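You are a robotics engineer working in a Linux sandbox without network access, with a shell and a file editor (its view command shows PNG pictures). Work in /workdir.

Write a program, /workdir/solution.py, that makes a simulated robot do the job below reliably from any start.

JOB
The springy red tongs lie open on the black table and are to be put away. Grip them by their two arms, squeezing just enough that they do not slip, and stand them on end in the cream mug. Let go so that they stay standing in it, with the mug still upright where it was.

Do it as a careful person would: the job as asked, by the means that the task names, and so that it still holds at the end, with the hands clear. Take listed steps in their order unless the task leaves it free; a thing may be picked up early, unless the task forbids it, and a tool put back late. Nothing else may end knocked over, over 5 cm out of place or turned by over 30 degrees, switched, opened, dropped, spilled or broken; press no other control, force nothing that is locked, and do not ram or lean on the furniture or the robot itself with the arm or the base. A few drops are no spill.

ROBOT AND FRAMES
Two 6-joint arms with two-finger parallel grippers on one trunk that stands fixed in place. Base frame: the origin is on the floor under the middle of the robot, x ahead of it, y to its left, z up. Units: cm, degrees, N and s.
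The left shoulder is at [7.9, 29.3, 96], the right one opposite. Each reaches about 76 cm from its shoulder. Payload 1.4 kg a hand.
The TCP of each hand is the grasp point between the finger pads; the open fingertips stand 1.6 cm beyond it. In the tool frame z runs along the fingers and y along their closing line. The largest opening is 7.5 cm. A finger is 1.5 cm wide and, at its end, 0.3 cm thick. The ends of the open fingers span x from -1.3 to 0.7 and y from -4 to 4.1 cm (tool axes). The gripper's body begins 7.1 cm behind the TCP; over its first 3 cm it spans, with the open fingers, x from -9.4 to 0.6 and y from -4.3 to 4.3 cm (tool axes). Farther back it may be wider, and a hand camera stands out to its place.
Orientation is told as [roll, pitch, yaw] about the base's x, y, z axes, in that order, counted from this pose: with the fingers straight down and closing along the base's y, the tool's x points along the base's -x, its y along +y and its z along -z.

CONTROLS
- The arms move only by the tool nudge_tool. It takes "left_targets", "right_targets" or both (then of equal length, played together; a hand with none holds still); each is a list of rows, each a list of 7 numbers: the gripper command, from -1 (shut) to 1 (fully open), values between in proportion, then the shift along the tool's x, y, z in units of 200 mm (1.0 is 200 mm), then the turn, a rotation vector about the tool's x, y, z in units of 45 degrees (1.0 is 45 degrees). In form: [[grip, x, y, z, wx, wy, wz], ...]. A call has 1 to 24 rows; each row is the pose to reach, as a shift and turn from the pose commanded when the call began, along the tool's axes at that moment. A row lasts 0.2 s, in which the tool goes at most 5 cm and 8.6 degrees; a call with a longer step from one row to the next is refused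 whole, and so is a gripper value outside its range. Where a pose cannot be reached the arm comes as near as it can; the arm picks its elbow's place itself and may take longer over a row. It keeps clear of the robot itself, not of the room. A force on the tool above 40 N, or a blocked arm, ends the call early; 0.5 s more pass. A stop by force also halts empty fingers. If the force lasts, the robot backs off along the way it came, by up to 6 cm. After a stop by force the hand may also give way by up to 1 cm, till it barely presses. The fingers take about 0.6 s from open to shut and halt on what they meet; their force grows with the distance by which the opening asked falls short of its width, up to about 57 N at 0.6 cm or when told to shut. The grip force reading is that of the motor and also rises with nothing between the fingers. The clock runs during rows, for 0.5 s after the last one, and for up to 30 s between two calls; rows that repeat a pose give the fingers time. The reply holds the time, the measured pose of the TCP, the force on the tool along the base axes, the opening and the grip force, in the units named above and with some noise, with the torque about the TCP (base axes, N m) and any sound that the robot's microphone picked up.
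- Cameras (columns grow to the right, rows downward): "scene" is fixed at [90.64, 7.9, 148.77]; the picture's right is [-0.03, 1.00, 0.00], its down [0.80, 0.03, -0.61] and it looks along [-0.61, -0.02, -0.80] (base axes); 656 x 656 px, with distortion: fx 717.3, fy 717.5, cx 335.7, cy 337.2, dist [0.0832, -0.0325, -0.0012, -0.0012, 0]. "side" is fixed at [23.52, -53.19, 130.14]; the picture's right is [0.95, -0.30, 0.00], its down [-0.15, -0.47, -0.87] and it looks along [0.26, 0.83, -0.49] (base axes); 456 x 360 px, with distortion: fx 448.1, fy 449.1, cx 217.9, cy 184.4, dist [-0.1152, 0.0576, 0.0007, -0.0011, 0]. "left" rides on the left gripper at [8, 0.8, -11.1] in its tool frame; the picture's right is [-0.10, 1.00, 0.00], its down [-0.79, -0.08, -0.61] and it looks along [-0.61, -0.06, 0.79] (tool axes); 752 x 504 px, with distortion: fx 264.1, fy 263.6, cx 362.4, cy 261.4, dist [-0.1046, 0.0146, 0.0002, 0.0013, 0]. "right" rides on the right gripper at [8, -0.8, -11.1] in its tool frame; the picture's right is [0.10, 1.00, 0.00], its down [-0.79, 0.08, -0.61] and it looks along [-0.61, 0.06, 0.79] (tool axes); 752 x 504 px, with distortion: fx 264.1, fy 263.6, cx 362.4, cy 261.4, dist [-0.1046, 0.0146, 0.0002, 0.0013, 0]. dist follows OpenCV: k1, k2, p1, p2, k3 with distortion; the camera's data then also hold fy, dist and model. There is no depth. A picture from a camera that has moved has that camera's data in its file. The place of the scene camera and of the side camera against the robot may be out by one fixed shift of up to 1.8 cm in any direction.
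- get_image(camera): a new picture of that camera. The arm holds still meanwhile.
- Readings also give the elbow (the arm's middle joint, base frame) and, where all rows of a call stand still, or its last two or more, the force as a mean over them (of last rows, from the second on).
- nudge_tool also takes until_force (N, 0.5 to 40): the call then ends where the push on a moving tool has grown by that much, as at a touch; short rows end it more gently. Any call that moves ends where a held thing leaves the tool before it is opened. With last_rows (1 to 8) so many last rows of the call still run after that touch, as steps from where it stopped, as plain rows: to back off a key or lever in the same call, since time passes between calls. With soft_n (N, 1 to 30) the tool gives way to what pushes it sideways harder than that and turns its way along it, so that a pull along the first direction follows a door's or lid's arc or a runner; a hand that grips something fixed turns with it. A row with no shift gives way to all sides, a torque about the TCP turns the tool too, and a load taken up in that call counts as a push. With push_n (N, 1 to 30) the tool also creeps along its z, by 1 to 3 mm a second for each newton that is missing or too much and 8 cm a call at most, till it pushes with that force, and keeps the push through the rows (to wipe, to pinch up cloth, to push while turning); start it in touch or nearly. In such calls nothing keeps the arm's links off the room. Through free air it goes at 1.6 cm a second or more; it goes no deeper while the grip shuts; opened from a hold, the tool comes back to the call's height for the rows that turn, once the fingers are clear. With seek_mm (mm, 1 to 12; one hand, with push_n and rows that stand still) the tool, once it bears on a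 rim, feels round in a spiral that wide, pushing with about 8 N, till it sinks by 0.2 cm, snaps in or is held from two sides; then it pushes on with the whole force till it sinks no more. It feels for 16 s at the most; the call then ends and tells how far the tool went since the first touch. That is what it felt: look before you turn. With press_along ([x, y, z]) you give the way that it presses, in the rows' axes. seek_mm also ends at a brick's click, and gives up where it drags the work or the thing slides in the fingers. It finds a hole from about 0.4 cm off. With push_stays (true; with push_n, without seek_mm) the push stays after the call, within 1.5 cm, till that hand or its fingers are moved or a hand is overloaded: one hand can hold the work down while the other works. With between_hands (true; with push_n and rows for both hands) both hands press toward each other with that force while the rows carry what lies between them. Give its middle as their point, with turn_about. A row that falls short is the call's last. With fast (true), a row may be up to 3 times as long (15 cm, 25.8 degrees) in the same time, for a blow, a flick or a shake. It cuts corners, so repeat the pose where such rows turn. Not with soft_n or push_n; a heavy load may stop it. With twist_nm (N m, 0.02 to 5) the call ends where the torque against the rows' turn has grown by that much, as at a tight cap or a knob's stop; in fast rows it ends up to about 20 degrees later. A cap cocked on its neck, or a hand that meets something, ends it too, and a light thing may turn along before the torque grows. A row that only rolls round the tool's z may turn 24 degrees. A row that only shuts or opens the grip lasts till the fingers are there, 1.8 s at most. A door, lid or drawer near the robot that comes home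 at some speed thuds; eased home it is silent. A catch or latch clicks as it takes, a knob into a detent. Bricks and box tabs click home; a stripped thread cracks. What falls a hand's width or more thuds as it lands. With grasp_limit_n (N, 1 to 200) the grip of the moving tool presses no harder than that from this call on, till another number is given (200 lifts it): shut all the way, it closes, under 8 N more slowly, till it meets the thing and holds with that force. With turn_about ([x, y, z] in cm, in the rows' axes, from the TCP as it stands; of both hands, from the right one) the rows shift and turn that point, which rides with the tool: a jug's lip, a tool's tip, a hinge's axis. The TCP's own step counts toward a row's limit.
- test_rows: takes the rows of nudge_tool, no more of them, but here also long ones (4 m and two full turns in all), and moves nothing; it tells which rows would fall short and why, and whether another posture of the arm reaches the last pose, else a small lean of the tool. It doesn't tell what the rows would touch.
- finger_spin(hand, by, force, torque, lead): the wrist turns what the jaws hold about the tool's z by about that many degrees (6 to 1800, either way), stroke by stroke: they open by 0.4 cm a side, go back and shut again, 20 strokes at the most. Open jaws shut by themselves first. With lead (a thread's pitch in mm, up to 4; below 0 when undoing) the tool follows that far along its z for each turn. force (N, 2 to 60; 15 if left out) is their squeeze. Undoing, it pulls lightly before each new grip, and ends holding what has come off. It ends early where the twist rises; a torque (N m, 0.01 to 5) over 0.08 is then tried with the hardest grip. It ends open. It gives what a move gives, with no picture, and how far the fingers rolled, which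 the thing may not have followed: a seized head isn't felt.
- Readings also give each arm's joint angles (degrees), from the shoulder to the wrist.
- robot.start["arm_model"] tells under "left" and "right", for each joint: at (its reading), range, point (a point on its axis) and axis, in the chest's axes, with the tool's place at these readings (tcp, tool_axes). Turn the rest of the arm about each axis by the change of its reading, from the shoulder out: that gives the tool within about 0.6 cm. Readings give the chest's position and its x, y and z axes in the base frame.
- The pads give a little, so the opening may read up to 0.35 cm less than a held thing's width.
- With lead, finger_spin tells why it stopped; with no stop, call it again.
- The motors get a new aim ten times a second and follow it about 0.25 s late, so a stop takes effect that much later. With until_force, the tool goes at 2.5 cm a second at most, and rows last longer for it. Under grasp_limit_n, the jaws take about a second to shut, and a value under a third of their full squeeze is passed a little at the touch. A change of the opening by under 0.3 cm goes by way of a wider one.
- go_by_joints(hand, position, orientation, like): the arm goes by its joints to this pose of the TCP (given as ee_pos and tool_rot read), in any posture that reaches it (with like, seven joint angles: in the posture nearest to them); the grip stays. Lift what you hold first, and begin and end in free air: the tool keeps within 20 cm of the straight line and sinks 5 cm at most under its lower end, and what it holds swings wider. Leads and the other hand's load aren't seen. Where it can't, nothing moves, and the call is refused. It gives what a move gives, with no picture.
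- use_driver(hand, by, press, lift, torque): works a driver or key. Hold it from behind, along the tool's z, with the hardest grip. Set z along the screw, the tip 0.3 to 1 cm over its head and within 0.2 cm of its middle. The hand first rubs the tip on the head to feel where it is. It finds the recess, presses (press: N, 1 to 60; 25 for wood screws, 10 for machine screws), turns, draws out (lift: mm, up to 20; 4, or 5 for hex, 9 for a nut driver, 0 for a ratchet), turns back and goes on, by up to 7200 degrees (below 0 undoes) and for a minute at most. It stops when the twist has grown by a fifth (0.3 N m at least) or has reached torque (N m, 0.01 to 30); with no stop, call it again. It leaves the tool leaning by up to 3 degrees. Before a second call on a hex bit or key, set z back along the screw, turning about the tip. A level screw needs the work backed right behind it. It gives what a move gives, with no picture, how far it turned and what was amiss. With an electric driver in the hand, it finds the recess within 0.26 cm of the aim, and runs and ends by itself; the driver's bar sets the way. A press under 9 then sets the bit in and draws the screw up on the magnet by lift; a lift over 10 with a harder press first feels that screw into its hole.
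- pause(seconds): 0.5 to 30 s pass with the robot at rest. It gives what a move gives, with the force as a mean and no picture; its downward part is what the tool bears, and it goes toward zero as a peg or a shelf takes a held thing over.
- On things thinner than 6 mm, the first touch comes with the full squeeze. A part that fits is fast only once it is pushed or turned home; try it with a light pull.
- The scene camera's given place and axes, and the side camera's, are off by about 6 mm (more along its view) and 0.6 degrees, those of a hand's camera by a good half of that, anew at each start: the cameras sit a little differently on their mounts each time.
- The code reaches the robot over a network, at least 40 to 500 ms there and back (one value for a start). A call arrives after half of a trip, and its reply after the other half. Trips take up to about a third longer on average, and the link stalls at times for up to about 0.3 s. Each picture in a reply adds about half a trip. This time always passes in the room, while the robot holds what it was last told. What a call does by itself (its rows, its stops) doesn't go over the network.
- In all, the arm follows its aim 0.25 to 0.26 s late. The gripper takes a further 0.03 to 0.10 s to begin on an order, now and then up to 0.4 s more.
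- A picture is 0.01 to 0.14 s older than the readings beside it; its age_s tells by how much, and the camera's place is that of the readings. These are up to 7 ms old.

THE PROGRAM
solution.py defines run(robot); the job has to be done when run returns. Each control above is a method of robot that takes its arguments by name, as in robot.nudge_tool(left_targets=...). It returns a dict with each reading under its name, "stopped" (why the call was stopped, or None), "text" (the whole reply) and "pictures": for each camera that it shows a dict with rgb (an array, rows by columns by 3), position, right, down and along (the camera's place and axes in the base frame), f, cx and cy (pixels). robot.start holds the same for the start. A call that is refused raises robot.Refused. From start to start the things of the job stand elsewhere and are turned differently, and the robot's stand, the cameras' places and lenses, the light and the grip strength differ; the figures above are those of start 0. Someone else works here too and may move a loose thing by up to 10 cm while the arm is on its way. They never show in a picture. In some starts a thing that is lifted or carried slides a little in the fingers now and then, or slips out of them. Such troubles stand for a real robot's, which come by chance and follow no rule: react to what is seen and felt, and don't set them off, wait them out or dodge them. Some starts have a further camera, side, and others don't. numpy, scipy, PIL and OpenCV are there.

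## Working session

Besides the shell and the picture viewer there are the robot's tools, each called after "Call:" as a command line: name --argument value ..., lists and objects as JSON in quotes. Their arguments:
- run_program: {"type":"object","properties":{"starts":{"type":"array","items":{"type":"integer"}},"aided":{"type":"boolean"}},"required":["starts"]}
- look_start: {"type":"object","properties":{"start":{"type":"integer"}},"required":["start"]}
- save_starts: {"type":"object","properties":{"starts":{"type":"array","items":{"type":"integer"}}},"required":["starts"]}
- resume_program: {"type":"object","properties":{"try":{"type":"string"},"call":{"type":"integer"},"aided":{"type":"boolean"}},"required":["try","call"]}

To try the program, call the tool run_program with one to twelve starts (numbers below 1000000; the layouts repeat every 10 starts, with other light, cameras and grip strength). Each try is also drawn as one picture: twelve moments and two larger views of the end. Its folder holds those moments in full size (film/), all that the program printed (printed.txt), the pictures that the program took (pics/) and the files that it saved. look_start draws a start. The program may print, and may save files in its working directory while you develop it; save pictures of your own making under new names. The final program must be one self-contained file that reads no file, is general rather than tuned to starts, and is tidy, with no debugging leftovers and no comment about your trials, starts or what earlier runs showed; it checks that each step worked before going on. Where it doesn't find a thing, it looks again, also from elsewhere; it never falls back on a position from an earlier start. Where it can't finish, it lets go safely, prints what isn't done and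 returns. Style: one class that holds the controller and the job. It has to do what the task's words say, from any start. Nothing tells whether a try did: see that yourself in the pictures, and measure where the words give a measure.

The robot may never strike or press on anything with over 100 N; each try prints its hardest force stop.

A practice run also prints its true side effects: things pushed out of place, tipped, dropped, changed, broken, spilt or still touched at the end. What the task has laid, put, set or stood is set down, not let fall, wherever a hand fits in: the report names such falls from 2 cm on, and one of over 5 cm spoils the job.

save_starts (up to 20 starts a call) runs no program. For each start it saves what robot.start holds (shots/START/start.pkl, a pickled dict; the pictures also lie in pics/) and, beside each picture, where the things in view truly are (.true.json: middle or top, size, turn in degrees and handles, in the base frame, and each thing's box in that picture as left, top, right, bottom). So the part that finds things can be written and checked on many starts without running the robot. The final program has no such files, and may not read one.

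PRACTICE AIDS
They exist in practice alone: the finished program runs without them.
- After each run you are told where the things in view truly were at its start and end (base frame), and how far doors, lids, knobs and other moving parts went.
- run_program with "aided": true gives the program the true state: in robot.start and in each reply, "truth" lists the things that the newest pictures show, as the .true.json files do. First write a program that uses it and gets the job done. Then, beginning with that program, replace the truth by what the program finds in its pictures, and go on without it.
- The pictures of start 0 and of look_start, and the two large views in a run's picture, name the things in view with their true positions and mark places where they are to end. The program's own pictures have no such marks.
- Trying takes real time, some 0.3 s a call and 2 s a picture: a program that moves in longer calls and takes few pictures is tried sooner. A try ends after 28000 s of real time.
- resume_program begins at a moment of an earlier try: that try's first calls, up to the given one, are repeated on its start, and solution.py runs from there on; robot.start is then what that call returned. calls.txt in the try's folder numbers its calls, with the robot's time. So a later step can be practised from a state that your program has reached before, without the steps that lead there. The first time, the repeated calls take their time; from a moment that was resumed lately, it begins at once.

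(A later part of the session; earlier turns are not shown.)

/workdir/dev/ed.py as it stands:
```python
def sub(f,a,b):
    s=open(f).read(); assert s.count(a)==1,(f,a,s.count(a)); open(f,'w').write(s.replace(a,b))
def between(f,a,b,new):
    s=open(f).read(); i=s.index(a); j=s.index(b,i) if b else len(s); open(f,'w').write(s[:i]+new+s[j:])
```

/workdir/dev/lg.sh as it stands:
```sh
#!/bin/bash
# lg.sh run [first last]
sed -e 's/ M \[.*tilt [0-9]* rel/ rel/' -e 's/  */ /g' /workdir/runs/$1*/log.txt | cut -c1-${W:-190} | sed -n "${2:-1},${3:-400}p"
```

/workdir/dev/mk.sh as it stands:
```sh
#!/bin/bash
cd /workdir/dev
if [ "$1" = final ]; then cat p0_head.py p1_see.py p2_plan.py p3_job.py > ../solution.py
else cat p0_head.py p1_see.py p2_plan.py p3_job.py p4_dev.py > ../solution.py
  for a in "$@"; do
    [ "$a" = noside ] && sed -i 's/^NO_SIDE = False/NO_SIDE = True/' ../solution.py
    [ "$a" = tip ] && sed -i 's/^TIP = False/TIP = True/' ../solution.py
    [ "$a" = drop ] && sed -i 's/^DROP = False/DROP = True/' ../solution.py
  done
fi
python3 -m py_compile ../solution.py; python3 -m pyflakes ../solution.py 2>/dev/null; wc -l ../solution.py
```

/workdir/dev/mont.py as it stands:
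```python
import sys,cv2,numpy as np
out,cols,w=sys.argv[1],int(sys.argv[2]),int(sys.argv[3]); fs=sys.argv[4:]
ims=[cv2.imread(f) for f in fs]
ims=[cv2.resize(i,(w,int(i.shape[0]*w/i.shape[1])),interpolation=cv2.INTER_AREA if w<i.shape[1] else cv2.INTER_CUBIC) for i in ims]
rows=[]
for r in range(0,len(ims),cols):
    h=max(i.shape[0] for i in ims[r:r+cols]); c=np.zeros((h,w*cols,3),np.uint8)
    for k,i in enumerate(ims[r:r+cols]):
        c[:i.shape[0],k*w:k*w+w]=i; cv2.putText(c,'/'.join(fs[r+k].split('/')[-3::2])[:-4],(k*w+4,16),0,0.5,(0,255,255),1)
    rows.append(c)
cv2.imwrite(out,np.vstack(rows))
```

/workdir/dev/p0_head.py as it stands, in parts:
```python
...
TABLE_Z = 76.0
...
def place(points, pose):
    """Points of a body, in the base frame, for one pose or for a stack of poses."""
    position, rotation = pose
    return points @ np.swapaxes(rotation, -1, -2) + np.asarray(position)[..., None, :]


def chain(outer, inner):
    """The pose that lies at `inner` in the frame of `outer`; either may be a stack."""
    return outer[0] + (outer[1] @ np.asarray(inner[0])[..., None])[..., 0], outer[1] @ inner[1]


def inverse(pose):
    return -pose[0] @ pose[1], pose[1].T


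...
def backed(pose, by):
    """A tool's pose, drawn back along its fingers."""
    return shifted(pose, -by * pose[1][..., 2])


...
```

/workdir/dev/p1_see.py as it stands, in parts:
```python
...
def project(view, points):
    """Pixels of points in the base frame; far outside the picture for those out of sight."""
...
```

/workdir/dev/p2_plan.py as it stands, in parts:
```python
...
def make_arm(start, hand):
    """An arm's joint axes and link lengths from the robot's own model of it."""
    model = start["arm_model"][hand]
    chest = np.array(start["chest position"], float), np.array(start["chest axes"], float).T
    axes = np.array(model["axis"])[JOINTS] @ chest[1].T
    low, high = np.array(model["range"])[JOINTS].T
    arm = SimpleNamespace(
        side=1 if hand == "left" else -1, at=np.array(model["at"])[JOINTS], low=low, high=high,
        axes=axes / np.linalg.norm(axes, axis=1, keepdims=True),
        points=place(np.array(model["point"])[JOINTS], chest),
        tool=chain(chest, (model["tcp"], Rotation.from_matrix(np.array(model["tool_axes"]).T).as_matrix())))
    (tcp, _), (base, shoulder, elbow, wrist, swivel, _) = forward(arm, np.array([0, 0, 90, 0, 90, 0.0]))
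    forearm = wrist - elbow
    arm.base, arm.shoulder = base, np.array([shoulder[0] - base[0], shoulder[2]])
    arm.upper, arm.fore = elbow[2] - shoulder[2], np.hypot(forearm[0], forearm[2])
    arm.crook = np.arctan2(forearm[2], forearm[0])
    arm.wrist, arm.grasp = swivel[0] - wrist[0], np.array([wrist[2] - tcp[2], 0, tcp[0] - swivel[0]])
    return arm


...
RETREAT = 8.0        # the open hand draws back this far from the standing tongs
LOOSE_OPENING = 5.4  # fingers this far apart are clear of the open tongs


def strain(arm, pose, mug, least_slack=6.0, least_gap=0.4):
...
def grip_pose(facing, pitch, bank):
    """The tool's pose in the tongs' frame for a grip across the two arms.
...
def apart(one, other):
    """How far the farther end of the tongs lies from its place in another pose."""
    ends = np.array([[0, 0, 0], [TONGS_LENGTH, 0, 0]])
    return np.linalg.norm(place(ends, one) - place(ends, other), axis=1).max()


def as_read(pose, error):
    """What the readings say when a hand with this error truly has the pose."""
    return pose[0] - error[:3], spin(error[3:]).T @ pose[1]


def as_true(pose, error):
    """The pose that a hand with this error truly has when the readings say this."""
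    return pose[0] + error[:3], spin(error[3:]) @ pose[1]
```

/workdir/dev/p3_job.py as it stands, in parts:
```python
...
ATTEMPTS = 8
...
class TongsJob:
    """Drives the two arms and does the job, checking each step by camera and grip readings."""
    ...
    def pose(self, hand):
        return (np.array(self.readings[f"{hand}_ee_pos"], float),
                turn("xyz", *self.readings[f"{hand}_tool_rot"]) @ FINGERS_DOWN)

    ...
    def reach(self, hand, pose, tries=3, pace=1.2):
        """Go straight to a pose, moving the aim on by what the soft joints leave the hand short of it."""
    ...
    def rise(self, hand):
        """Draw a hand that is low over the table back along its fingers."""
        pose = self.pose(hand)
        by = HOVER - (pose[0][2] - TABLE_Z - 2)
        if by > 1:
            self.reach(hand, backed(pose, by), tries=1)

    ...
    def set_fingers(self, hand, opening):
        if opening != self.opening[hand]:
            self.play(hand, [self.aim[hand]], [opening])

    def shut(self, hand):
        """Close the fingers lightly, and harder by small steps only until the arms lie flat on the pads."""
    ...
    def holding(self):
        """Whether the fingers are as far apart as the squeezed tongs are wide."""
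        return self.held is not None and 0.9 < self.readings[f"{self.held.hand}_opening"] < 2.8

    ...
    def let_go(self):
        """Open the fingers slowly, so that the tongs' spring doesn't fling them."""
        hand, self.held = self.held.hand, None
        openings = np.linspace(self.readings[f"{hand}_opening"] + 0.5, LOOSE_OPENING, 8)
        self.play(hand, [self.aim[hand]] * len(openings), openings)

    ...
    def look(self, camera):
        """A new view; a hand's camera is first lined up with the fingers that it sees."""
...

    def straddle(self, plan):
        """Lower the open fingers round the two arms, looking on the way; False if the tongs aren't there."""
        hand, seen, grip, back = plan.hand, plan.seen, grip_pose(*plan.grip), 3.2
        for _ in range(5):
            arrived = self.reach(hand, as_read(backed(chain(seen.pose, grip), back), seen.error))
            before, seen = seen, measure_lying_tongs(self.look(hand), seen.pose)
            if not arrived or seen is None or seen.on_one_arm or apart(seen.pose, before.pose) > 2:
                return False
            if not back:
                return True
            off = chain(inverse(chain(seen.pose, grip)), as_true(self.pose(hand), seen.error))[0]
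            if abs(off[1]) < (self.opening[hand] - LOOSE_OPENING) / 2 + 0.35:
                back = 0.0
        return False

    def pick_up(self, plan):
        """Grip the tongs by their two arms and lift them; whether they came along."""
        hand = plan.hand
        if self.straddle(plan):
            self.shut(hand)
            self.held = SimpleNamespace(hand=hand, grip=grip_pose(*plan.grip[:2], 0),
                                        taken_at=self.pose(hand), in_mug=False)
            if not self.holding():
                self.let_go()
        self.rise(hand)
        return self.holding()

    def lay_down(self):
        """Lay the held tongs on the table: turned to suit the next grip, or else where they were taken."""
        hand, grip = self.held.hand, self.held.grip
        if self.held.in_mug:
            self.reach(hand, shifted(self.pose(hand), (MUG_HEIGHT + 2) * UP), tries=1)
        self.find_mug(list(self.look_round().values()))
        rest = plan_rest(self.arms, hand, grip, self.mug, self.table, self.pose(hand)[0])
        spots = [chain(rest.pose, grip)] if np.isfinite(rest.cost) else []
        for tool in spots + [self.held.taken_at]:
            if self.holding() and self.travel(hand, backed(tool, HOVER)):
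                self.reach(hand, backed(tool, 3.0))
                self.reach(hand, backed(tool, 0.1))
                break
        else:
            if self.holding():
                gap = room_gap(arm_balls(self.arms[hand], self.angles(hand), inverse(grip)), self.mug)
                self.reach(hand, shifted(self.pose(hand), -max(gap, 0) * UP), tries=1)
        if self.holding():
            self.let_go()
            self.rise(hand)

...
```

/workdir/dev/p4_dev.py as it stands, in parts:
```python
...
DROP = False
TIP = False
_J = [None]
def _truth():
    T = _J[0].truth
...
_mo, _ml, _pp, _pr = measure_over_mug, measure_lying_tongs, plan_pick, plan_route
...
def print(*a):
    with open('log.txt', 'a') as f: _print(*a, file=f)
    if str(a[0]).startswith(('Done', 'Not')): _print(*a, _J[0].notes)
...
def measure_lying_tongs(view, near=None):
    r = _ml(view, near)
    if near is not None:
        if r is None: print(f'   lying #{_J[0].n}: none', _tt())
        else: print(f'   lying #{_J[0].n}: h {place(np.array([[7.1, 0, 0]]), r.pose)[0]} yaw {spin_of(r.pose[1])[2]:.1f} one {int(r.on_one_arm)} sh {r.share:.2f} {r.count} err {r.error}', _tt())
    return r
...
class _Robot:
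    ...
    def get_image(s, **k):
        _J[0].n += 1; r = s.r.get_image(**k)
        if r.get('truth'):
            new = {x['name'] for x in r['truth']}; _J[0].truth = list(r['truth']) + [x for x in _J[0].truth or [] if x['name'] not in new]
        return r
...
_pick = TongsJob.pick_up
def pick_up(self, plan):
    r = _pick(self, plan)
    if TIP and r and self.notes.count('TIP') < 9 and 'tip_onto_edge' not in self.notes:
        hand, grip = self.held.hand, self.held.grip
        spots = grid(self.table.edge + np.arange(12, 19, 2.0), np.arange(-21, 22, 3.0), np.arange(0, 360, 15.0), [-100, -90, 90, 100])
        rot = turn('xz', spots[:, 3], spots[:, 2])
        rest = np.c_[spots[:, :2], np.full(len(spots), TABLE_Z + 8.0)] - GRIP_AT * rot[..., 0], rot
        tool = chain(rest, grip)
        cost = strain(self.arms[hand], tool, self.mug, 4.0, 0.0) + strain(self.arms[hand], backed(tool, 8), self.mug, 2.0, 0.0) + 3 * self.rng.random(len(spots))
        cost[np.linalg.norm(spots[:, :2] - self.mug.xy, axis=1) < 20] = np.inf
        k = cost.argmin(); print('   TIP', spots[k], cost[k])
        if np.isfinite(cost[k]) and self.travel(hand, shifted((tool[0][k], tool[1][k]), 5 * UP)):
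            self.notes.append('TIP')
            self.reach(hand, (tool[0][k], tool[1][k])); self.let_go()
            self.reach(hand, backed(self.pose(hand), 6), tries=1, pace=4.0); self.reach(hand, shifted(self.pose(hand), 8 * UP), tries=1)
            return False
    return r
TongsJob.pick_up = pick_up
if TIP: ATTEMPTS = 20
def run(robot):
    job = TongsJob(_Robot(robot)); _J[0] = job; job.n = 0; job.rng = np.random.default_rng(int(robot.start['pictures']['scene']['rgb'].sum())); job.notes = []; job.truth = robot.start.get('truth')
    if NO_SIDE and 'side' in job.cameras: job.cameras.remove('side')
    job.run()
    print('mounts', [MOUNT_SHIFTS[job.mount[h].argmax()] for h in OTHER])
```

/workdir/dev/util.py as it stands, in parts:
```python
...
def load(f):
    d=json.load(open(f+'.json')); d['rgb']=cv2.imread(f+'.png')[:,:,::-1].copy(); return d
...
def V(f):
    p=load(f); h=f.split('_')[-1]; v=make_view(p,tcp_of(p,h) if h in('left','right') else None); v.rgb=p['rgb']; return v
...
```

```bash
cd /workdir/dev && grep -h "plan (" ../runs/01[0-4]*/log.txt | sed 's/.*\[\(.*\)\].*/\1/' | awk -F, '{b=$3<0?-$3:$3; n[b]++} END{for(k in n) print "bank",k,n[k]}' | sort -k2 -n; for d in ../runs/012*; do echo $(basename $d) $(grep -h "plan (" $d/log.txt | tr -d ' '); done; sed -n '186,197p' ../runs/017_start75/calls.txt
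cat > ../solution.py <<'EOF'
import numpy as np
def run(robot):
    r = robot.start
    print(r['time_s'], r['left_ee_pos'], r['left_tool_rot'], r['left_opening'], r['left_grip_force'])
    for k in range(5):
        for c in ('left', 'scene', 'side'):
            r = robot.get_image(camera=c)
        print(r['time_s'], r['left_ee_pos'], r['left_opening'], r['left_grip_force'], [(t['handles'], t['tilt'], t['yaw']) for t in r['truth'] if t['name'] == 'tongs'])
        robot.pause(seconds=4)
EOF
```

```text
bank  0 48
bank  5 12
bank 5 5
bank  10 3
bank  15 8
bank 15 5
bank  20 6
bank 20 7
012_start16 plan('left',[1,-20,0],False,4.8) plan('left',[1,-30,0],False,5.6) plan('left',[1,10,0],True,1.3)
012_start19 plan('left',[1,-15,0],False,4.7) plan('left',[1,15,0],True,1.3)
012_start22 plan('right',[1,0,15],True,4.0) plan('right',[1,0,20],True,5.3)
012_start25 plan('left',[1,0,15],True,4.0)
012_start28 plan('left',[1,5,5],True,1.6)
012_start29 plan('left',[1,-10,0],False,4.5) plan('left',[1,0,-5],True,2.6) plan('left',[1,-15,0],False,4.4) plan('left',[1,15,0],True,1.2)
012_start30 plan('left',[1,10,0],True,1.3)
012_start31 plan('left',[1,-25,0],False,5.3) plan('left',[1,10,0],True,1.2)
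012_start33 plan('left',[1,15,0],True,1.6)
012_start34 plan('left',[1,0,-20],True,4.8)
012_start35 plan('left',[1,0,15],True,4.1)
012_start7 plan('left',[1,5,5],True,2.0)
186 281.0 s nudge_tool
187 282.2 s nudge_tool
188 283.5 s nudge_tool
189 284.7 s nudge_tool
190 285.9 s nudge_tool
191 287.1 s nudge_tool
192 289.4 s nudge_tool
193 294.8 s nudge_tool
194 295.6 s nudge_tool
195 298.0 s nudge_tool
196 300.0 s nudge_tool
197 303.3 s nudge_tool
```

Call:
resume_program --try "017_start75" --call 192 --aided true

```text
start 75: the program crashed; ended at 290 s after 3 calls; force stops 0; side effects: tongs is still touched; tongs/arm is still touched; picture: runs/018_start75/film.png
truly, at the start (base frame, cm): tongs middle [60.1, 12.8, 77.5], turned -121.0 degrees; used mug top [44.4, -13.8, 76.7], turned -151.0 degrees; mug middle [42.8, -14.7, 80.7], turned -151.0 degrees; stalk end middle [70.2, 24.8, 76.1], turned 60.0 degrees; small screw lid middle [71.0, -19.0, 76.7], turned -90.0 degrees
truly, at the end (base frame, cm): tongs middle [59.0, 8.4, 83.8], turned 78.0 degrees; used mug top [44.4, -13.8, 76.7], turned -151.0 degrees; leaf crumb middle [75.0, 7.0, 76.1], turned -80.0 degrees; stalk end middle [70.2, 24.8, 76.1], turned 60.0 degrees; mug middle [42.8, -14.7, 80.7], turned -151.0 degrees; small screw lid middle [71.0, -19.0, 76.7], turned -90.0 degrees; scale tare button middle [87.1, -1.5, 77.7], slid to -0.0 (shut 0.0, open 0.2); scale power button middle [89.2, -1.5, 77.7], slid to -0.0 (shut 0.0, open 0.2); stalk tray middle [91.6, 21.4, 78.2], turned -90.0 degrees; open packing jar middle [77.5, -26.5, 81.2], turned -75.0 degrees; kitchen scale middle [95.9, 0.0, 77.0], turned -90.0 degrees; filter bag pack middle [98.1, 1.2,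 79.7]; weighing tub middle [98.3, 1.2, 80.3], turned -92.0 degrees
truly, parts that move: scale tare button slides from 0 (shut) to 2 (open) mm: -0 at the start, -0 to -0 on the way, -0 at the end; scale power button slides from 0 (shut) to 2 (open) mm: -0 at the start, -0 to -0 on the way, -0 at the end; syrup pump slides from 0 (shut) to 13 (open) mm: -0 at the start, -0 to -0 on the way, -0 at the end
289.4 [58.42, 7.21, 85.94] [-18.3, 11.6, 82.5] 1.31 7.3
Traceback (most recent call last):
  File "solution.py", line 8, in run
    print(r['time_s'], r['left_ee_pos'], r['left_opening'], r['left_grip_force'], [(t['handles'], t['tilt'], t['yaw']) for t in r['truth'] if t['name'] == 'tongs'])
          ~^^^^^^^^^^
KeyError: 'time_s'
```

```bash
cd /workdir/dev && cat > ../solution.py <<'EOF'
import numpy as np
def run(robot):
    r = robot.start
    print(r['time_s'], r['left_ee_pos'], r['left_tool_rot'], r['left_opening'], r['left_grip_force'])
    for k in range(5):
        for c in ('left', 'scene', 'side'):
            r = robot.get_image(camera=c)
        print(list(r.keys()), [(t['handles'], t['tilt'], t['yaw']) for t in r['truth'] if t['name'] == 'tongs'])
        r = robot.pause(seconds=3)
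        print(r['time_s'], r['left_ee_pos'], r['left_opening'], r['left_grip_force'])
EOF
```

```text
(no output)
```

Call:
resume_program --try "017_start75" --call 192 --aided true

```text
start 75: the program ran to its end; ended at 310 s after 20 calls; force stops 0; side effects: tongs is still touched; tongs/arm is still touched; picture: runs/019_start75/film.png
truly, at the start (base frame, cm): tongs middle [60.1, 12.8, 77.5], turned -121.0 degrees; used mug top [44.4, -13.8, 76.7], turned -151.0 degrees; mug middle [42.8, -14.7, 80.7], turned -151.0 degrees; stalk end middle [70.2, 24.8, 76.1], turned 60.0 degrees; small screw lid middle [71.0, -19.0, 76.7], turned -90.0 degrees
truly, at the end (base frame, cm): tongs middle [59.0, 8.5, 83.9], turned 79.0 degrees; used mug top [44.4, -13.8, 76.7], turned -151.0 degrees; leaf crumb middle [75.0, 7.0, 76.1], turned -80.0 degrees; stalk end middle [70.2, 24.8, 76.1], turned 60.0 degrees; mug middle [42.8, -14.7, 80.7], turned -151.0 degrees; small screw lid middle [71.0, -19.0, 76.7], turned -90.0 degrees; scale tare button middle [87.1, -1.5, 77.7], slid to -0.0 (shut 0.0, open 0.2); scale power button middle [89.2, -1.5, 77.7], slid to -0.0 (shut 0.0, open 0.2); stalk tray middle [91.6, 21.4, 78.2], turned -90.0 degrees; open packing jar middle [77.5, -26.5, 81.2], turned -75.0 degrees; kitchen scale middle [95.9, 0.0, 77.0], turned -90.0 degrees; filter bag pack middle [98.1, 1.2, 79.7]; weighing tub middle [98.3, 1.2, 80.3], turned -92.0 degrees
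truly, parts that move: scale tare button slides from 0 (shut) to 2 (open) mm: -0 at the start, -0 to -0 on the way, -0 at the end; scale power button slides from 0 (shut) to 2 (open) mm: -0 at the start, -0 to -0 on the way, -0 at the end
289.4 [58.42, 7.21, 85.94] [-18.3, 11.6, 82.5] 1.31 7.3
['stopped', 'text', 'taken', 'truth', 'pictures'] [([[59.6, 6.0, 83.9]], 8, 78.0)]
293.4 [58.34, 7.27, 85.91] 1.31 6.8
['stopped', 'text', 'taken', 'truth', 'pictures'] [([[59.6, 6.0, 83.9]], 8, 78.0)]
297.5 [58.34, 7.29, 85.93] 1.31 6.5
['stopped', 'text', 'taken', 'truth', 'pictures'] [([[59.6, 6.0, 83.9]], 8, 78.0)]
301.5 [58.35, 7.31, 85.95] 1.31 7.2
['stopped', 'text', 'taken', 'truth', 'pictures'] [([[59.6, 6.0, 83.9]], 8, 79.0)]
305.6 [58.35, 7.33, 85.96] 1.31 6.7
['stopped', 'text', 'taken', 'truth', 'pictures'] [([[59.6, 6.1, 84.0]], 9, 79.0)]
309.6 [58.35, 7.34, 85.98] 1.31 6.7
```

```bash
cd /workdir/runs/019_start75/pics && ls | grep png | head -12 | tr '\n' ' '; cd /workdir/dev; cat > t8.py <<'EOF'
exec(open('util.py').read())
fs=sorted(glob.glob('../runs/019_start75/pics/*.png'))
ims=[]
for f in fs[-3:]:
    v=V(f[:-4]); tcp=np.array([58.35,7.34,85.98]); c=project(v,tcp); d=np.linalg.norm(v.origin-tcp); sc=d/v.focal[0]*520/14
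    ims.append(cv2.warpAffine(v.rgb[:,:,::-1].copy(),np.array([[sc,0,260-sc*c[0]],[0,sc,260-sc*c[1]]]),(520,520),flags=cv2.INTER_CUBIC))
cv2.imwrite('../m0.png',np.clip(255*(np.hstack(ims)/255.)**0.7,0,255).astype(np.uint8))
EOF
python3 t8.py
```

```text
228_left.png 229_scene.png 230_side.png 232_left.png 233_scene.png 234_side.png 236_left.png 237_scene.png 238_side.png 240_left.png 241_scene.png 242_side.png 
```

View /workdir/m0.png

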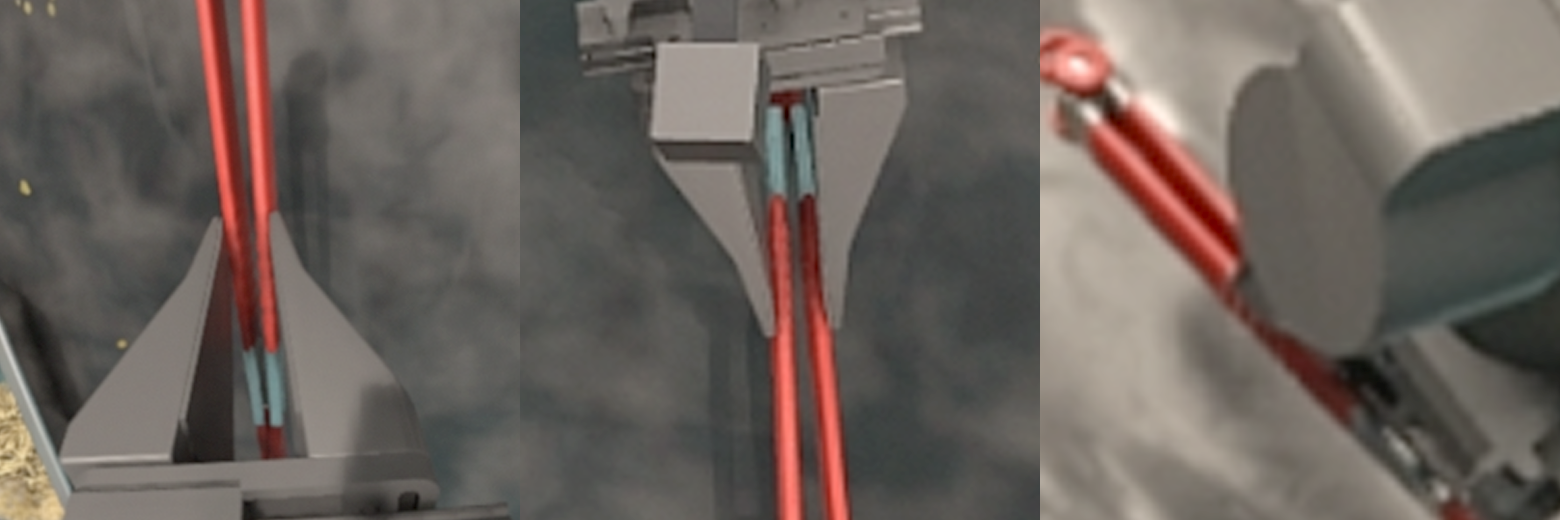

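```bash
cd /workdir/dev && python3 - <<'EOF'
from ed import *
sub('p2_plan.py',"LOOSE_OPENING = 5.4  # fingers this far apart are clear of the open tongs\n","LOOSE_OPENING = 5.4  # fingers this far apart are clear of the open tongs\nSNUG_OPENING = 4.2   # and this far apart they nearly touch them\n")
between('p3_job.py','    def straddle','    def lay_down','''    def straddle(self, plan):
        """Lower the open fingers round the two arms, looking on the way; the last sighting, or None if amiss."""
        hand, seen, grip, back = plan.hand, plan.seen, grip_pose(*plan.grip), 3.2
        for _ in range(5):
            arrived = self.reach(hand, as_read(backed(chain(seen.pose, grip), back), seen.error))
            before, seen = seen, measure_lying_tongs(self.look(hand), seen.pose)
            if not arrived or seen is None or seen.on_one_arm or apart(seen.pose, before.pose) > 2:
                return None
            if not back:
                return seen
            off = chain(inverse(chain(seen.pose, grip)), as_true(self.pose(hand), seen.error))[0]
            if abs(off[1]) < (self.opening[hand] - LOOSE_OPENING) / 2 + 0.35:
                back = 0.0
        return None

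    def deepen(self, plan, seen):
        """Narrow the fingers of a leaning hand and sink it into the room that this leaves under the lower one."""
        sink = min(0.06 * abs(plan.grip[2]), 0.6)
        if sink:
            self.set_fingers(plan.hand, SNUG_OPENING)
            tool = backed(chain(seen.pose, grip_pose(*plan.grip)), -sink)
            self.reach(plan.hand, as_read(tool, seen.error), tries=2)

    def pick_up(self, plan):
        """Grip the tongs by their two arms and lift them; whether they came along."""
        hand, seen = plan.hand, self.straddle(plan)
        if seen is not None:
            self.deepen(plan, seen)
            self.shut(hand)
            self.held = SimpleNamespace(hand=hand, grip=grip_pose(*plan.grip[:2], 0),
                                        taken_at=self.pose(hand), in_mug=False)
            if not self.holding():
                self.let_go()
        self.rise(hand)
        return self.holding()

''')
sub('p4_dev.py',"""    r = _pick(self, plan)
""","""    r = _pick(self, plan)
    if r:
        _tip = place(np.array([[-0.3, 0, 1.6]]), as_true(self.held.taken_at, self.last_seen.error))[0]; self.notes.append(f'b{plan.grip[2]} tip{_tip[2] - TABLE_Z:.2f}')
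        for c in self.cameras:
            v = self.look(c); q = project(v, self.pose(plan.hand)[0]); sc = np.linalg.norm(v.origin - self.pose(plan.hand)[0]) / v.focal[0] * 300 / 12
            cv2.imwrite(f'grip_{self.notes.count("TIP") + self.notes.count("lay_down")}_{c}.png', cv2.warpAffine(v.rgb[:, :, ::-1].copy(), np.array([[sc, 0, 150 - sc * q[0]], [0, sc, 150 - sc * q[1]]]), (300, 300), flags=cv2.INTER_CUBIC))
""")
sub('p4_dev.py',"""    r = _ml(view, near)
""","""    r = _ml(view, near); _J[0].last_seen = r
""")
EOF
./mk.sh
```

```text
1350 ../solution.py
```

Call:
run_program --starts '[82,84,85,92,94,95,87,88]' --aided true

```text
start 82: the program ran to its end; ended at 132 s after 82 calls; force stops 0; side effects: none; picture: runs/020_start82/film.png
truly, at the start (base frame, cm): tongs middle [57.3, -2.6, 77.5], turned -78.0 degrees; used mug top [60.6, -20.8, 76.7], turned -77.0 degrees; mug middle [61.0, -22.6, 80.7], turned -77.0 degrees
truly, at the end (base frame, cm): tongs middle [60.9, -21.9, 86.9], turned 129.0 degrees; used mug top [60.6, -20.8, 76.7], turned -77.0 degrees; mug middle [61.0, -22.6, 80.7], turned -77.0 degrees
truly, parts that move: scale tare button slides from 0 (shut) to 2 (open) mm: -0 at the start, -0 to -0 on the way, -0 at the end; scale power button slides from 0 (shut) to 2 (open) mm: -0 at the start, -0 to -0 on the way, -0 at the end; syrup pump slides from 0 (shut) to 13 (open) mm: -0 at the start, -0 to -0 on the way, -0 at the end
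Done: the tongs stand in the mug. ['straddle', 'pick_up', '11:1.3/10.4N', 'b5 tip0.80', 'watch']

start 84: the program ran to its end; ended at 82 s after 61 calls; force stops 0; side effects: none; picture: runs/020_start84/film.png
truly, at the start (base frame, cm): tongs middle [59.7, 13.9, 77.5], turned 93.0 degrees; used mug top [63.1, -6.9, 76.7], turned -69.0 degrees; mug middle [63.7, -8.6, 80.7], turned -69.0 degrees
truly, at the end (base frame, cm): tongs middle [62.6, -7.4, 87.0], turned -131.0 degrees; used mug top [63.1, -6.9, 76.7], turned -70.0 degrees
truly, parts that move: scale tare button slides from 0 (shut) to 2 (open) mm: -0 at the start, -0 to -0 on the way, -0 at the end; scale power button slides from 0 (shut) to 2 (open) mm: -0 at the start, -0 to -0 on the way, -0 at the end; syrup pump slides from 0 (shut) to 13 (open) mm: -0 at the start, -0 to -0 on the way, -0 at the end
Done: the tongs stand in the mug. ['10:1.29/8.2N', 'b-20 tip0.66', 'watch']

start 85: the program ran to its end; ended at 100 s after 70 calls; force stops 0; side effects: none; picture: runs/020_start85/film.png
truly, at the start (base frame, cm): tongs middle [60.1, 12.8, 77.5], turned -121.0 degrees; used mug top [44.4, -13.8, 76.7], turned -151.0 degrees; mug middle [42.8, -14.7, 80.7], turned -151.0 degrees; small screw lid middle [71.0, -19.0, 76.7], turned -90.0 degrees
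truly, at the end (base frame, cm): tongs middle [43.3, -14.0, 86.9], turned 64.0 degrees; used mug top [44.4, -13.8, 76.7], turned -151.0 degrees; mug middle [42.8, -14.7, 80.7], turned -151.0 degrees
truly, parts that move: scale tare button slides from 0 (shut) to 2 (open) mm: -0 at the start, -0 to -0 on the way, -0 at the end; scale power button slides from 0 (shut) to 2 (open) mm: -0 at the start, -0 to -0 on the way, -0 at the end
Done: the tongs stand in the mug. ['13:1.31/10.3N', 'b15 tip0.84', 'watch']

start 92: the program ran to its end; ended at 76 s after 55 calls; force stops 0; side effects: none; picture: runs/020_start92/film.png
truly, at the start (base frame, cm): tongs middle [57.3, -2.6, 77.5], turned -78.0 degrees; used mug top [60.6, -20.8, 76.7], turned -77.0 degrees; mug middle [61.0, -22.5, 80.7], turned -77.0 degrees
truly, at the end (base frame, cm): tongs middle [61.4, -21.6, 86.9], turned 100.0 degrees; used mug top [60.6, -20.8, 76.7], turned -77.0 degrees; mug middle [61.0, -22.6, 80.7], turned -77.0 degrees
truly, parts that move: scale tare button slides from 0 (shut) to 2 (open) mm: -0 at the start, -0 to -0 on the way, -0 at the end; scale power button slides from 0 (shut) to 2 (open) mm: -0 at the start, -0 to -0 on the way, -0 at the end; syrup pump slides from 0 (shut) to 13 (open) mm: -0 at the start, -0 to -0 on the way, -0 at the end
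Done: the tongs stand in the mug. ['10:1.3/7.1N', 'b20 tip0.66', 'watch']

start 94: the program ran to its end; ended at 101 s after 64 calls; force stops 0; side effects: none; picture: runs/020_start94/film.png
truly, at the start (base frame, cm): tongs middle [59.7, 13.9, 77.5], turned 93.0 degrees; used mug top [63.1, -6.9, 76.7], turned -69.0 degrees; mug middle [63.7, -8.6, 80.7], turned -69.0 degrees
truly, at the end (base frame, cm): tongs middle [62.4, -7.8, 86.9], turned 150.0 degrees; used mug top [63.1, -6.9, 76.7], turned -69.0 degrees
truly, parts that move: scale tare button slides from 0 (shut) to 2 (open) mm: -0 at the start, -0 to -0 on the way, -0 at the end; scale power button slides from 0 (shut) to 2 (open) mm: -0 at the start, -0 to -0 on the way, -0 at the end; syrup pump slides from 0 (shut) to 13 (open) mm: -0 at the start, -0 to -0 on the way, -0 at the end
Done: the tongs stand in the mug. ['11:1.33/10.8N', 'b-20 tip0.73', 'watch']

start 95: the program ran to its end; ended at 76 s after 62 calls; force stops 0; side effects: none; picture: runs/020_start95/film.png
truly, at the start (base frame, cm): tongs middle [60.1, 12.8, 77.5], turned -121.0 degrees; used mug top [44.4, -13.8, 76.7], turned -151.0 degrees; mug middle [42.8, -14.7, 80.7], turned -151.0 degrees
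truly, at the end (base frame, cm): tongs middle [43.3, -14.0, 86.9], turned 42.0 degrees; used mug top [44.3, -13.8, 76.7], turned -151.0 degrees; mug middle [42.8, -14.7, 80.7], turned -151.0 degrees
truly, parts that move: scale tare button slides from 0 (shut) to 2 (open) mm: -0 at the start, -0 to -0 on the way, -0 at the end; scale power button slides from 0 (shut) to 2 (open) mm: -0 at the start, -0 to -0 on the way, -0 at the end
Done: the tongs stand in the mug. ['11:1.37/6.7N', 'b15 tip0.73', 'watch']

start 87: the program ran to its end; ended at 91 s after 65 calls; force stops 0; side effects: none; picture: runs/020_start87/film.png
truly, at the start (base frame, cm): tongs middle [44.9, 11.7, 77.5], turned -158.0 degrees; used mug top [40.9, -2.3, 76.7], turned -129.0 degrees; mug middle [39.8, -3.7, 80.7], turned -129.0 degrees; small screw lid middle [66.0, -19.0, 76.7], turned -90.0 degrees
truly, at the end (base frame, cm): tongs middle [40.1, -2.6, 87.0], turned -164.0 degrees; used mug top [40.9, -2.3, 76.7], turned -129.0 degrees; mug middle [39.8, -3.7, 80.7], turned -129.0 degrees; small screw lid middle [66.0, -19.0, 76.7], turned -90.0 degrees
truly, parts that move: scale power button slides from 0 (shut) to 2 (open) mm: -0 at the start, -0 to -0 on the way, -0 at the end; scale tare button slides from 0 (shut) to 2 (open) mm: -0 at the start, -0 to -0 on the way, -0 at the end
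Done: the tongs stand in the mug. ['11:1.33/15.0N', 'b5 tip0.46', 'watch', 'watch']

start 88: the program ran to its end; ended at 133 s after 108 calls; force stops 0; side effects: none; picture: runs/020_start88/film.png
truly, at the start (base frame, cm): tongs middle [45.4, 11.1, 77.5], turned -147.0 degrees; used mug top [47.4, -10.9, 76.7], turned -136.0 degrees; mug middle [46.1, -12.2, 80.7], turned -136.0 degrees; stalk end middle [70.2, 29.8, 76.1], turned 60.0 degrees; leaf crumb middle [75.0, 12.0, 76.1], turned -80.0 degrees
truly, at the end (base frame, cm): tongs middle [46.8, -11.2, 87.1], turned -134.0 degrees; used mug top [47.4, -10.9, 76.7], turned -136.0 degrees; mug middle [46.1, -12.1, 80.7], turned -136.0 degrees
truly, parts that move: scale tare button slides from 0 (shut) to 2 (open) mm: -0 at the start, -0 to -0 on the way, -0 at the end; scale power button slides from 0 (shut) to 2 (open) mm: -0 at the start, -0 to -0 on the way, -0 at the end
Done: the tongs stand in the mug. ['straddle', 'pick_up', '10:1.38/7.4N', 'b0 tip0.57', 'lay_down', '11:1.3/11.5N', 'b-5 tip0.58', 'watch']
```

```bash
cd /workdir/dev && for s in 84 92 85; do echo == $s; W=170 ./lg.sh 020_start$s | sed -n '/^straddle.*True/,/^pick_up/p'; done; python3 mont.py ../m0.png 6 260 $(for s in 84 92 85 94 95; do ls ../runs/020_start$s/grip_0_*.png; done)
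```

```text
== 84
== 92
== 85
```

View /workdir/m0.png

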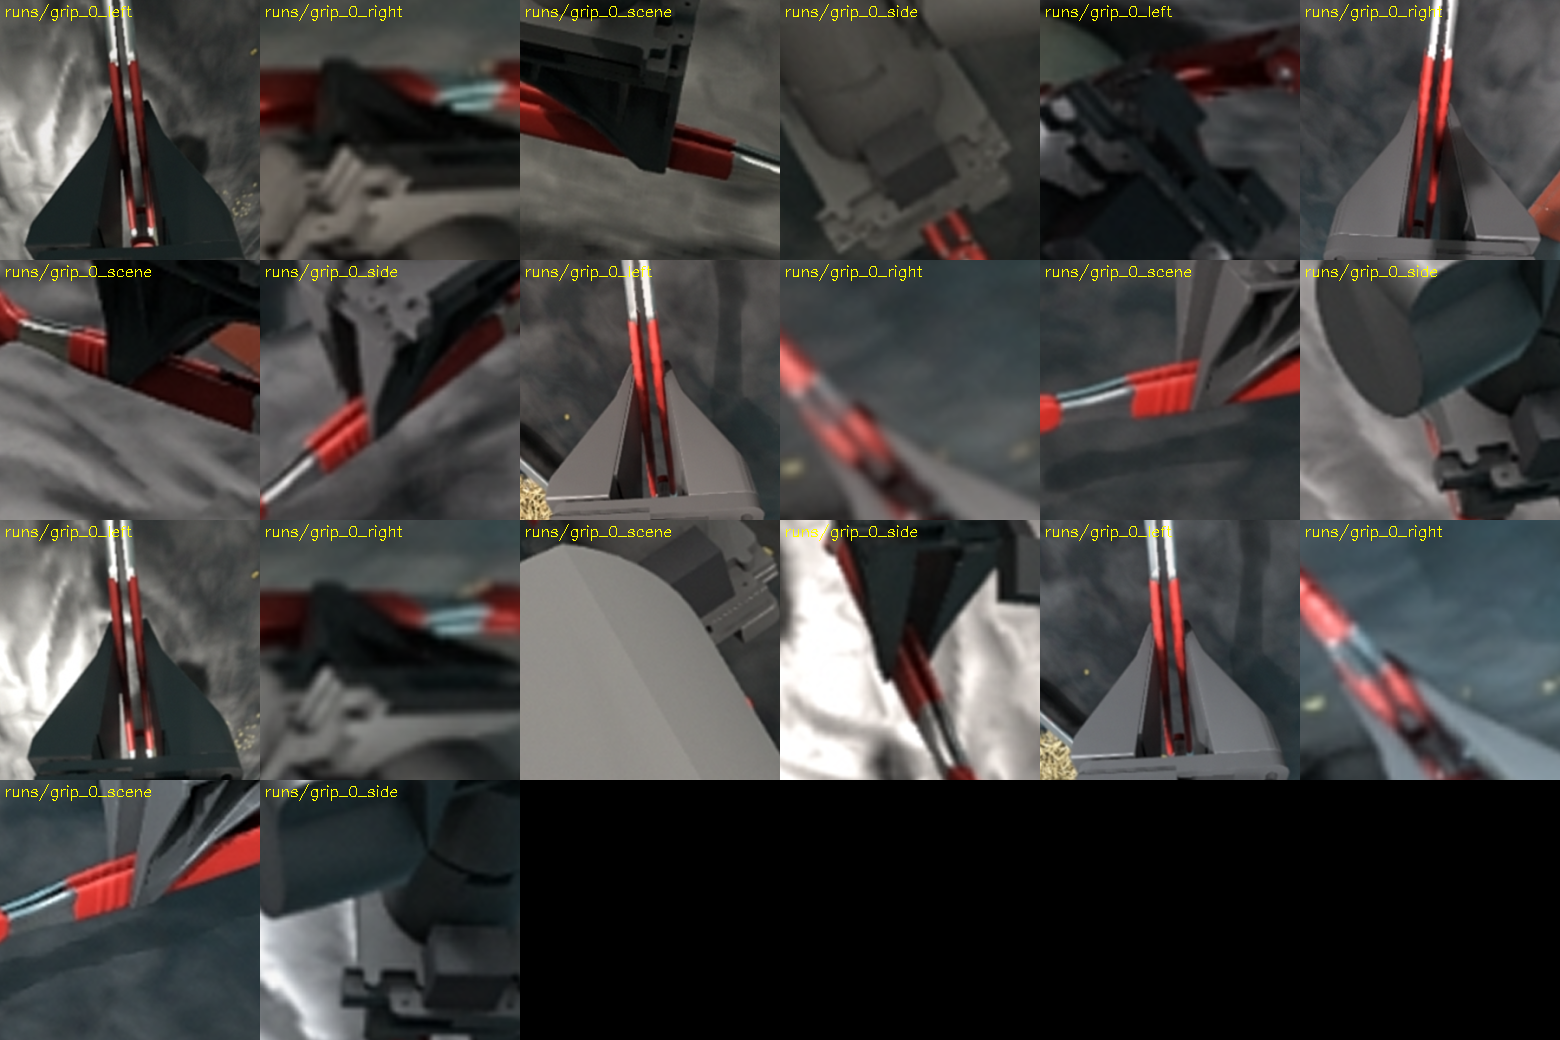

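```bash
cd /workdir/dev && for s in 84 92 85 94; do echo == $s; W=150 ./lg.sh 020_start$s | sed -n '/^straddle.*ok/,/^pick_up/p'; done; W=200 ./lg.sh 020_start88 | grep -v "^ shut" | tail -22
```

```text
== 84
straddle #19 t23 -> ok op [5.38, 7.49] gf [0.1, 0.1]
 reach #21 x1 z 78.4 miss [-0.03 0.03 0.08] lead [-0.09 0.25 -0.69] F [7.0, -3.7, 1.3] op 4.2
 shut 9.0 28.0 1.52 5.9 [11.0, -5.3, 1.6] [60.7 13.08 78.36]
 shut 9.0 29.4 1.52 5.6 [5.8, -3.6, 2.4] [60.69 13.09 78.33]
 shut 10.0 30.7 1.29 8.2 [-3.9, 0.6, 0.2] [60.64 13.07 78.3 ]
 shut 10.0 32.0 1.29 8.2 [-4.8, 2.1, 1.6] [60.65 13.07 78.3 ]
shut #25 t32 -> None op [1.29, 7.49] gf [8.2, 0.0]
 reach #26 x1 z 88.4 miss [-0.24 0.38 -1.84] lead [ 0.19 -0.13 1.33] F [7.8, -2.8, -1.4] op 1.29
pick_up #26 t35 -> True op [1.29, 7.49] gf [8.5, 0.1]
== 92
straddle #15 t16 -> ok op [7.52, 5.42] gf [0.1, 0.1]
 reach #18 x2 z 79.0 miss [ 0.09 -0. -0.2 ] lead [ 0.16 -0.18 -0.51] F [-7.0, -4.4, 0.9] op 4.24
 shut 9.0 21.8 2.28 5.7 [-1.7, -1.6, 0.5] [55.91 -1.75 78.8 ]
 shut 9.0 23.1 2.28 6.0 [-1.5, -1.2, 1.3] [55.91 -1.75 78.81]
 shut 10.0 24.9 1.62 5.9 [0.9, 2.0, 0.1] [55.83 -1.78 78.95]
 shut 10.0 26.1 1.3 6.9 [4.5, 4.6, 2.0] [55.84 -1.8 78.91]
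 shut 10.0 27.4 1.3 7.1 [4.5, 3.5, 2.5] [55.84 -1.8 78.91]
shut #23 t27 -> None op [7.52, 1.3] gf [0.0, 7.1]
 reach #24 x1 z 88.4 miss [-0.13 -0.31 -1.88] lead [0.15 0.15 1.26] F [10.5, 7.7, -1.4] op 1.3
pick_up #24 t30 -> True op [7.52, 1.3] gf [0.1, 7.1]
== 85
straddle #19 t20 -> ok op [5.79, 7.54] gf [0.0, 0.0]
 reach #22 x2 z 78.0 miss [-0.1 -0.03 0.05] lead [ 0. -0.12 -0.71] F [-9.4, 1.4, 1.2] op 4.16
 shut 9.0 29.3 2.67 4.4 [3.5, -0.4, 2.0] [59.34 13.5 78.03]
 shut 9.0 30.6 2.67 5.1 [2.7, -0.1, 2.9] [59.34 13.5 78.03]
 shut 10.0 32.0 2.21 6.4 [10.9, -1.8, 1.7] [59.4 13.37 78.13]
 shut 10.0 33.3 2.2 5.9 [4.0, -0.8, 1.6] [59.38 13.39 78.1 ]
 shut 11.0 34.6 2.04 7.0 [4.6, -0.6, 2.4] [59.41 13.38 78.13]
 shut 11.0 35.9 2.04 7.5 [3.5, -0.5, 2.2] [59.41 13.38 78.12]
 shut 12.0 37.2 1.88 6.9 [8.5, -1.8, 2.5] [59.45 13.34 78.15]
 shut 12.0 38.5 1.81 7.5 [6.0, -1.1, 2.8] [59.41 13.35 78.15]
 shut 13.0 39.9 1.31 10.7 [-1.6, -0.2, 3.0] [59.37 13.43 78.23]
 shut 13.0 41.2 1.31 10.3 [1.0, 1.0, 2.1] [59.36 13.4 78.24]
shut #32 t41 -> None op [1.31, 7.54] gf [10.3, 0.0]
 reach #33 x1 z 88.7 miss [-0.69 -0.31 -2.68] lead [0.61 0.29 1.75] F [0.4, -0.3, -3.5] op 1.31
pick_up #33 t44 -> True op [1.31, 7.54] gf [10.3, 0.2]
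== 94
straddle #18 t25 -> ok op [5.43, 7.52] gf [0.0, 0.1]
 reach #21 x2 z 78.4 miss [ 0.01 -0.03 0.06] lead [-0.02 0.46 -0.63] F [-8.7, 2.7, 0.7] op 4.2
 shut 9.0 32.8 2.16 5.4 [7.6, -2.8, 2.4] [60.86 13.06 78.51]
 shut 9.0 34.4 2.16 6.2 [6.4, -4.4, 2.5] [60.86 13.06 78.5 ]
 shut 10.0 35.9 1.43 6.4 [-8.6, 3.1, -0.4] [60.77 13.12 78.37]
 shut 10.0 37.4 1.43 6.3 [-8.3, 2.5, 1.0] [60.77 13.13 78.37]
 shut 11.0 38.9 1.33 10.8 [2.1, -2.1, 1.6] [60.81 13.11 78.36]
 shut 11.0 40.4 1.33 10.8 [2.6, -1.2, 2.5] [60.81 13.11 78.36]
shut #27 t40 -> None op [1.33, 7.52] gf [10.8, 0.1]
 reach #28 x1 z 88.4 miss [-0.15 0.47 -1.98] lead [ 0.04 -0.05 1.44] F [6.1, -1.8, -1.0] op 1.33
pick_up #28 t43 -> True op [1.33, 7.52] gf [10.7, 0.1]
 reach #64 x2 z 81.2 miss [-0.03 -0. -0.11] lead [ 0.09 0.31 -0.26] F [-0.5, -0.8, 1.5] op 6.64
 lying #65: h [45.32 11. 77.5 ] yaw 75.2 one 0 sh 0.93 140 err [-0. -0.01 0.28 -0.43 -0.93 -0.03] | T h[45.4, 11.0, 77.5] yaw 75.0 tilt 0 z[76.0, 79.0] rel [-2.03 21.91]
 reach #67 x2 z 78.2 miss [-0.13 0.06 -0.09] lead [-0.11 0.15 -0.48] F [0.1, 0.0, 1.5] op 6.64
 lying #68: h [45.34 11.07 77.5 ] yaw 75.1 one 0 sh 0.82 121 err [-0. -0. 0.38 -0.76 -1.49 0. ] | T h[45.4, 11.0, 77.5] yaw 75.0 tilt 0 z[76.0, 79.0] rel [-2.03 21.91]
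straddle #68 t75 -> ok op [6.64, 7.49] gf [0.1, 0.0]
 reach #71 x2 z 77.8 miss [-0.04 0.04 -0.08] lead [ 0.15 0.07 -0.17] F [-1.1, 1.2, 1.5] op 4.12
shut #76 t88 -> None op [1.3, 7.49] gf [11.5, 0.0]
 reach #77 x1 z 88.8 miss [-0.04 0.38 -1.48] lead [ 0.23 -0.33 1.23] F [0.5, 0.5, -3.6] op 1.3
pick_up #77 t90 -> True op [1.3, 7.49] gf [11.1, 0.0]
watch #87 t103 -> None op [1.31, 7.49] gf [11.1, 0.1]
carry_to_mug #87 t103 -> ok op [1.31, 7.49] gf [11.1, 0.1]
 over #90: sh [0.65 0.71 0.62] two 1 ht 14.64 aside 0.76 tilt 1.2 ERR [-0.04 -0.17 -0.24] | T h[47.9, -9.6, 103.3] yaw 51.0 tilt 90 z[90.5, 111.2] rel [0.47 1.31]
 reach #92 x2 z 90.1 miss [-0.09 -0.11 -0.01] lead [ 0.35 -0.09 0.7 ] F [-0.4, -0.1, 1.2] op 1.31
 over #95: sh [0.43 0.52 0.36] two 1 ht 3.10 aside 1.04 tilt 1.6 ERR [ 0.06 -0.44 -0.03] | T h[48.1, -10.6, 91.6] yaw 44.0 tilt 89 z[78.8, 99.6] rel [0.67 0.31]
 reach #96 x1 z 87.9 miss [-0.04 0. 0.1 ] lead [ 0.39 -0.09 0.6 ] F [-1.7, 0.0, 1.8] op 1.31
 over #99: sh [0.37 0.41 0.26] two 1 ht 0.95 aside 1.20 tilt 3.2 ERR [ 0.08 0. -0.12] | T h[48.4, -10.0, 89.5] yaw 44.0 tilt 88 z[76.6, 97.5] rel [0.97 0.91]
lower_into_mug #99 t114 -> ok op [1.31, 7.49] gf [10.8, 0.1]
 reach #102 x1 z 90.1 miss [ 0.15 -0.03 -0.73] lead [-0.01 0.06 0.68] F [4.8, -4.9, -4.2] op 7.49
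 over #108: sh [0.64 0.57 0.54 0.35] two 1 ht 0.73 aside 0.51 tilt 3.4 ERR [-0. -0.07 -0.2 ] | T h[47.8, -10.5, 89.3] yaw -134.0 tilt 90 z[76.8, 97.4] rel [0.37 0.31]
stand_in_mug #108 t132 -> True op [7.49, 7.49] gf [0.2, 0.1]
Done: the tongs stand in the mug.
mounts [array([-0.1, 0.3, 0. ]), array([ 0.2, 0.3, -0.2])]
```

```bash
cd /workdir/dev && python3 - <<'EOF'
from ed import *
sub('p4_dev.py',"TIP = False\n","TIP = False\nFAKE = False\n")
sub('p4_dev.py',"if TIP: ATTEMPTS = 20\ndef run(robot):\n","""if TIP: ATTEMPTS = 20
_carry = TongsJob.carry_to_mug
def carry_to_mug(self):
    if FAKE and not any(n.startswith('FAKE') for n in self.notes):
        a = self.rng.uniform(0.5 * np.pi, 1.5 * np.pi); d = self.rng.choice([2.6, 4, 7, 10]); self.notes.append(f'FAKE{d}')
        self.mug.xy = self.mug.xy + d * np.array([np.cos(a), np.sin(a)]); print('   FAKE', self.mug.xy)
    return _carry(self)
TongsJob.carry_to_mug = carry_to_mug
def run(robot):
    if 'arm_model' not in robot.start:
        robot.start['arm_model'] = _pickle.loads(_MODEL)
    if len(robot.start.get('pictures', {})) < 3:
        robot.start['pictures'] = {c: robot.get_image(camera=c)['pictures'][c] for c in ('scene', 'left', 'right')}
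""")
import pickle
m=pickle.load(open('../shots/5/start.pkl','rb'))['arm_model']
sub('p4_dev.py',"FAKE = False\n","FAKE = False\n_MODEL = "+repr(pickle.dumps(m))+"\n")
s=open('mk.sh').read()
s=s.replace('    [ "$a" = drop ]','    [ "$a" = fake ] && sed -i \'s/^FAKE = False/FAKE = True/\' ../solution.py\n    [ "$a" = drop ]')
open('mk.sh','w').write(s)
EOF
./mk.sh
```

```text
1363 ../solution.py
```

Call:
resume_program --try "016_start75" --call 46 --aided true

```text
start 75: the program ran to its end; ended at 152 s after 64 calls; force stops 0; side effects: none; picture: runs/021_start75/film.png
truly, at the start (base frame, cm): tongs middle [60.1, 12.8, 77.5], turned -121.0 degrees; used mug top [44.4, -13.8, 76.7], turned -151.0 degrees; mug middle [42.8, -14.7, 80.7], turned -151.0 degrees; stalk end middle [70.2, 24.8, 76.1], turned 60.0 degrees; small screw lid middle [71.0, -19.0, 76.7], turned -90.0 degrees
truly, at the end (base frame, cm): tongs middle [44.9, -13.4, 87.0], turned 40.0 degrees; used mug top [44.4, -13.8, 76.7], turned -151.0 degrees; mug middle [42.8, -14.7, 80.7], turned -151.0 degrees
truly, parts that move: scale tare button slides from 0 (shut) to 2 (open) mm: -0 at the start, -0 to -0 on the way, -0 at the end; scale power button slides from 0 (shut) to 2 (open) mm: -0 at the start, -0 to -0 on the way, -0 at the end; syrup pump slides from 0 (shut) to 13 (open) mm: -0 at the start, -0 to -0 on the way, -0 at the end
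Done: the tongs stand in the mug. ['tip_onto_edge', '10:1.37/7.2N', 'b10 tip0.69', 'watch', 'watch']
```

```bash
cd /workdir/dev && ./mk.sh fake noside
```

```text
1363 ../solution.py
```

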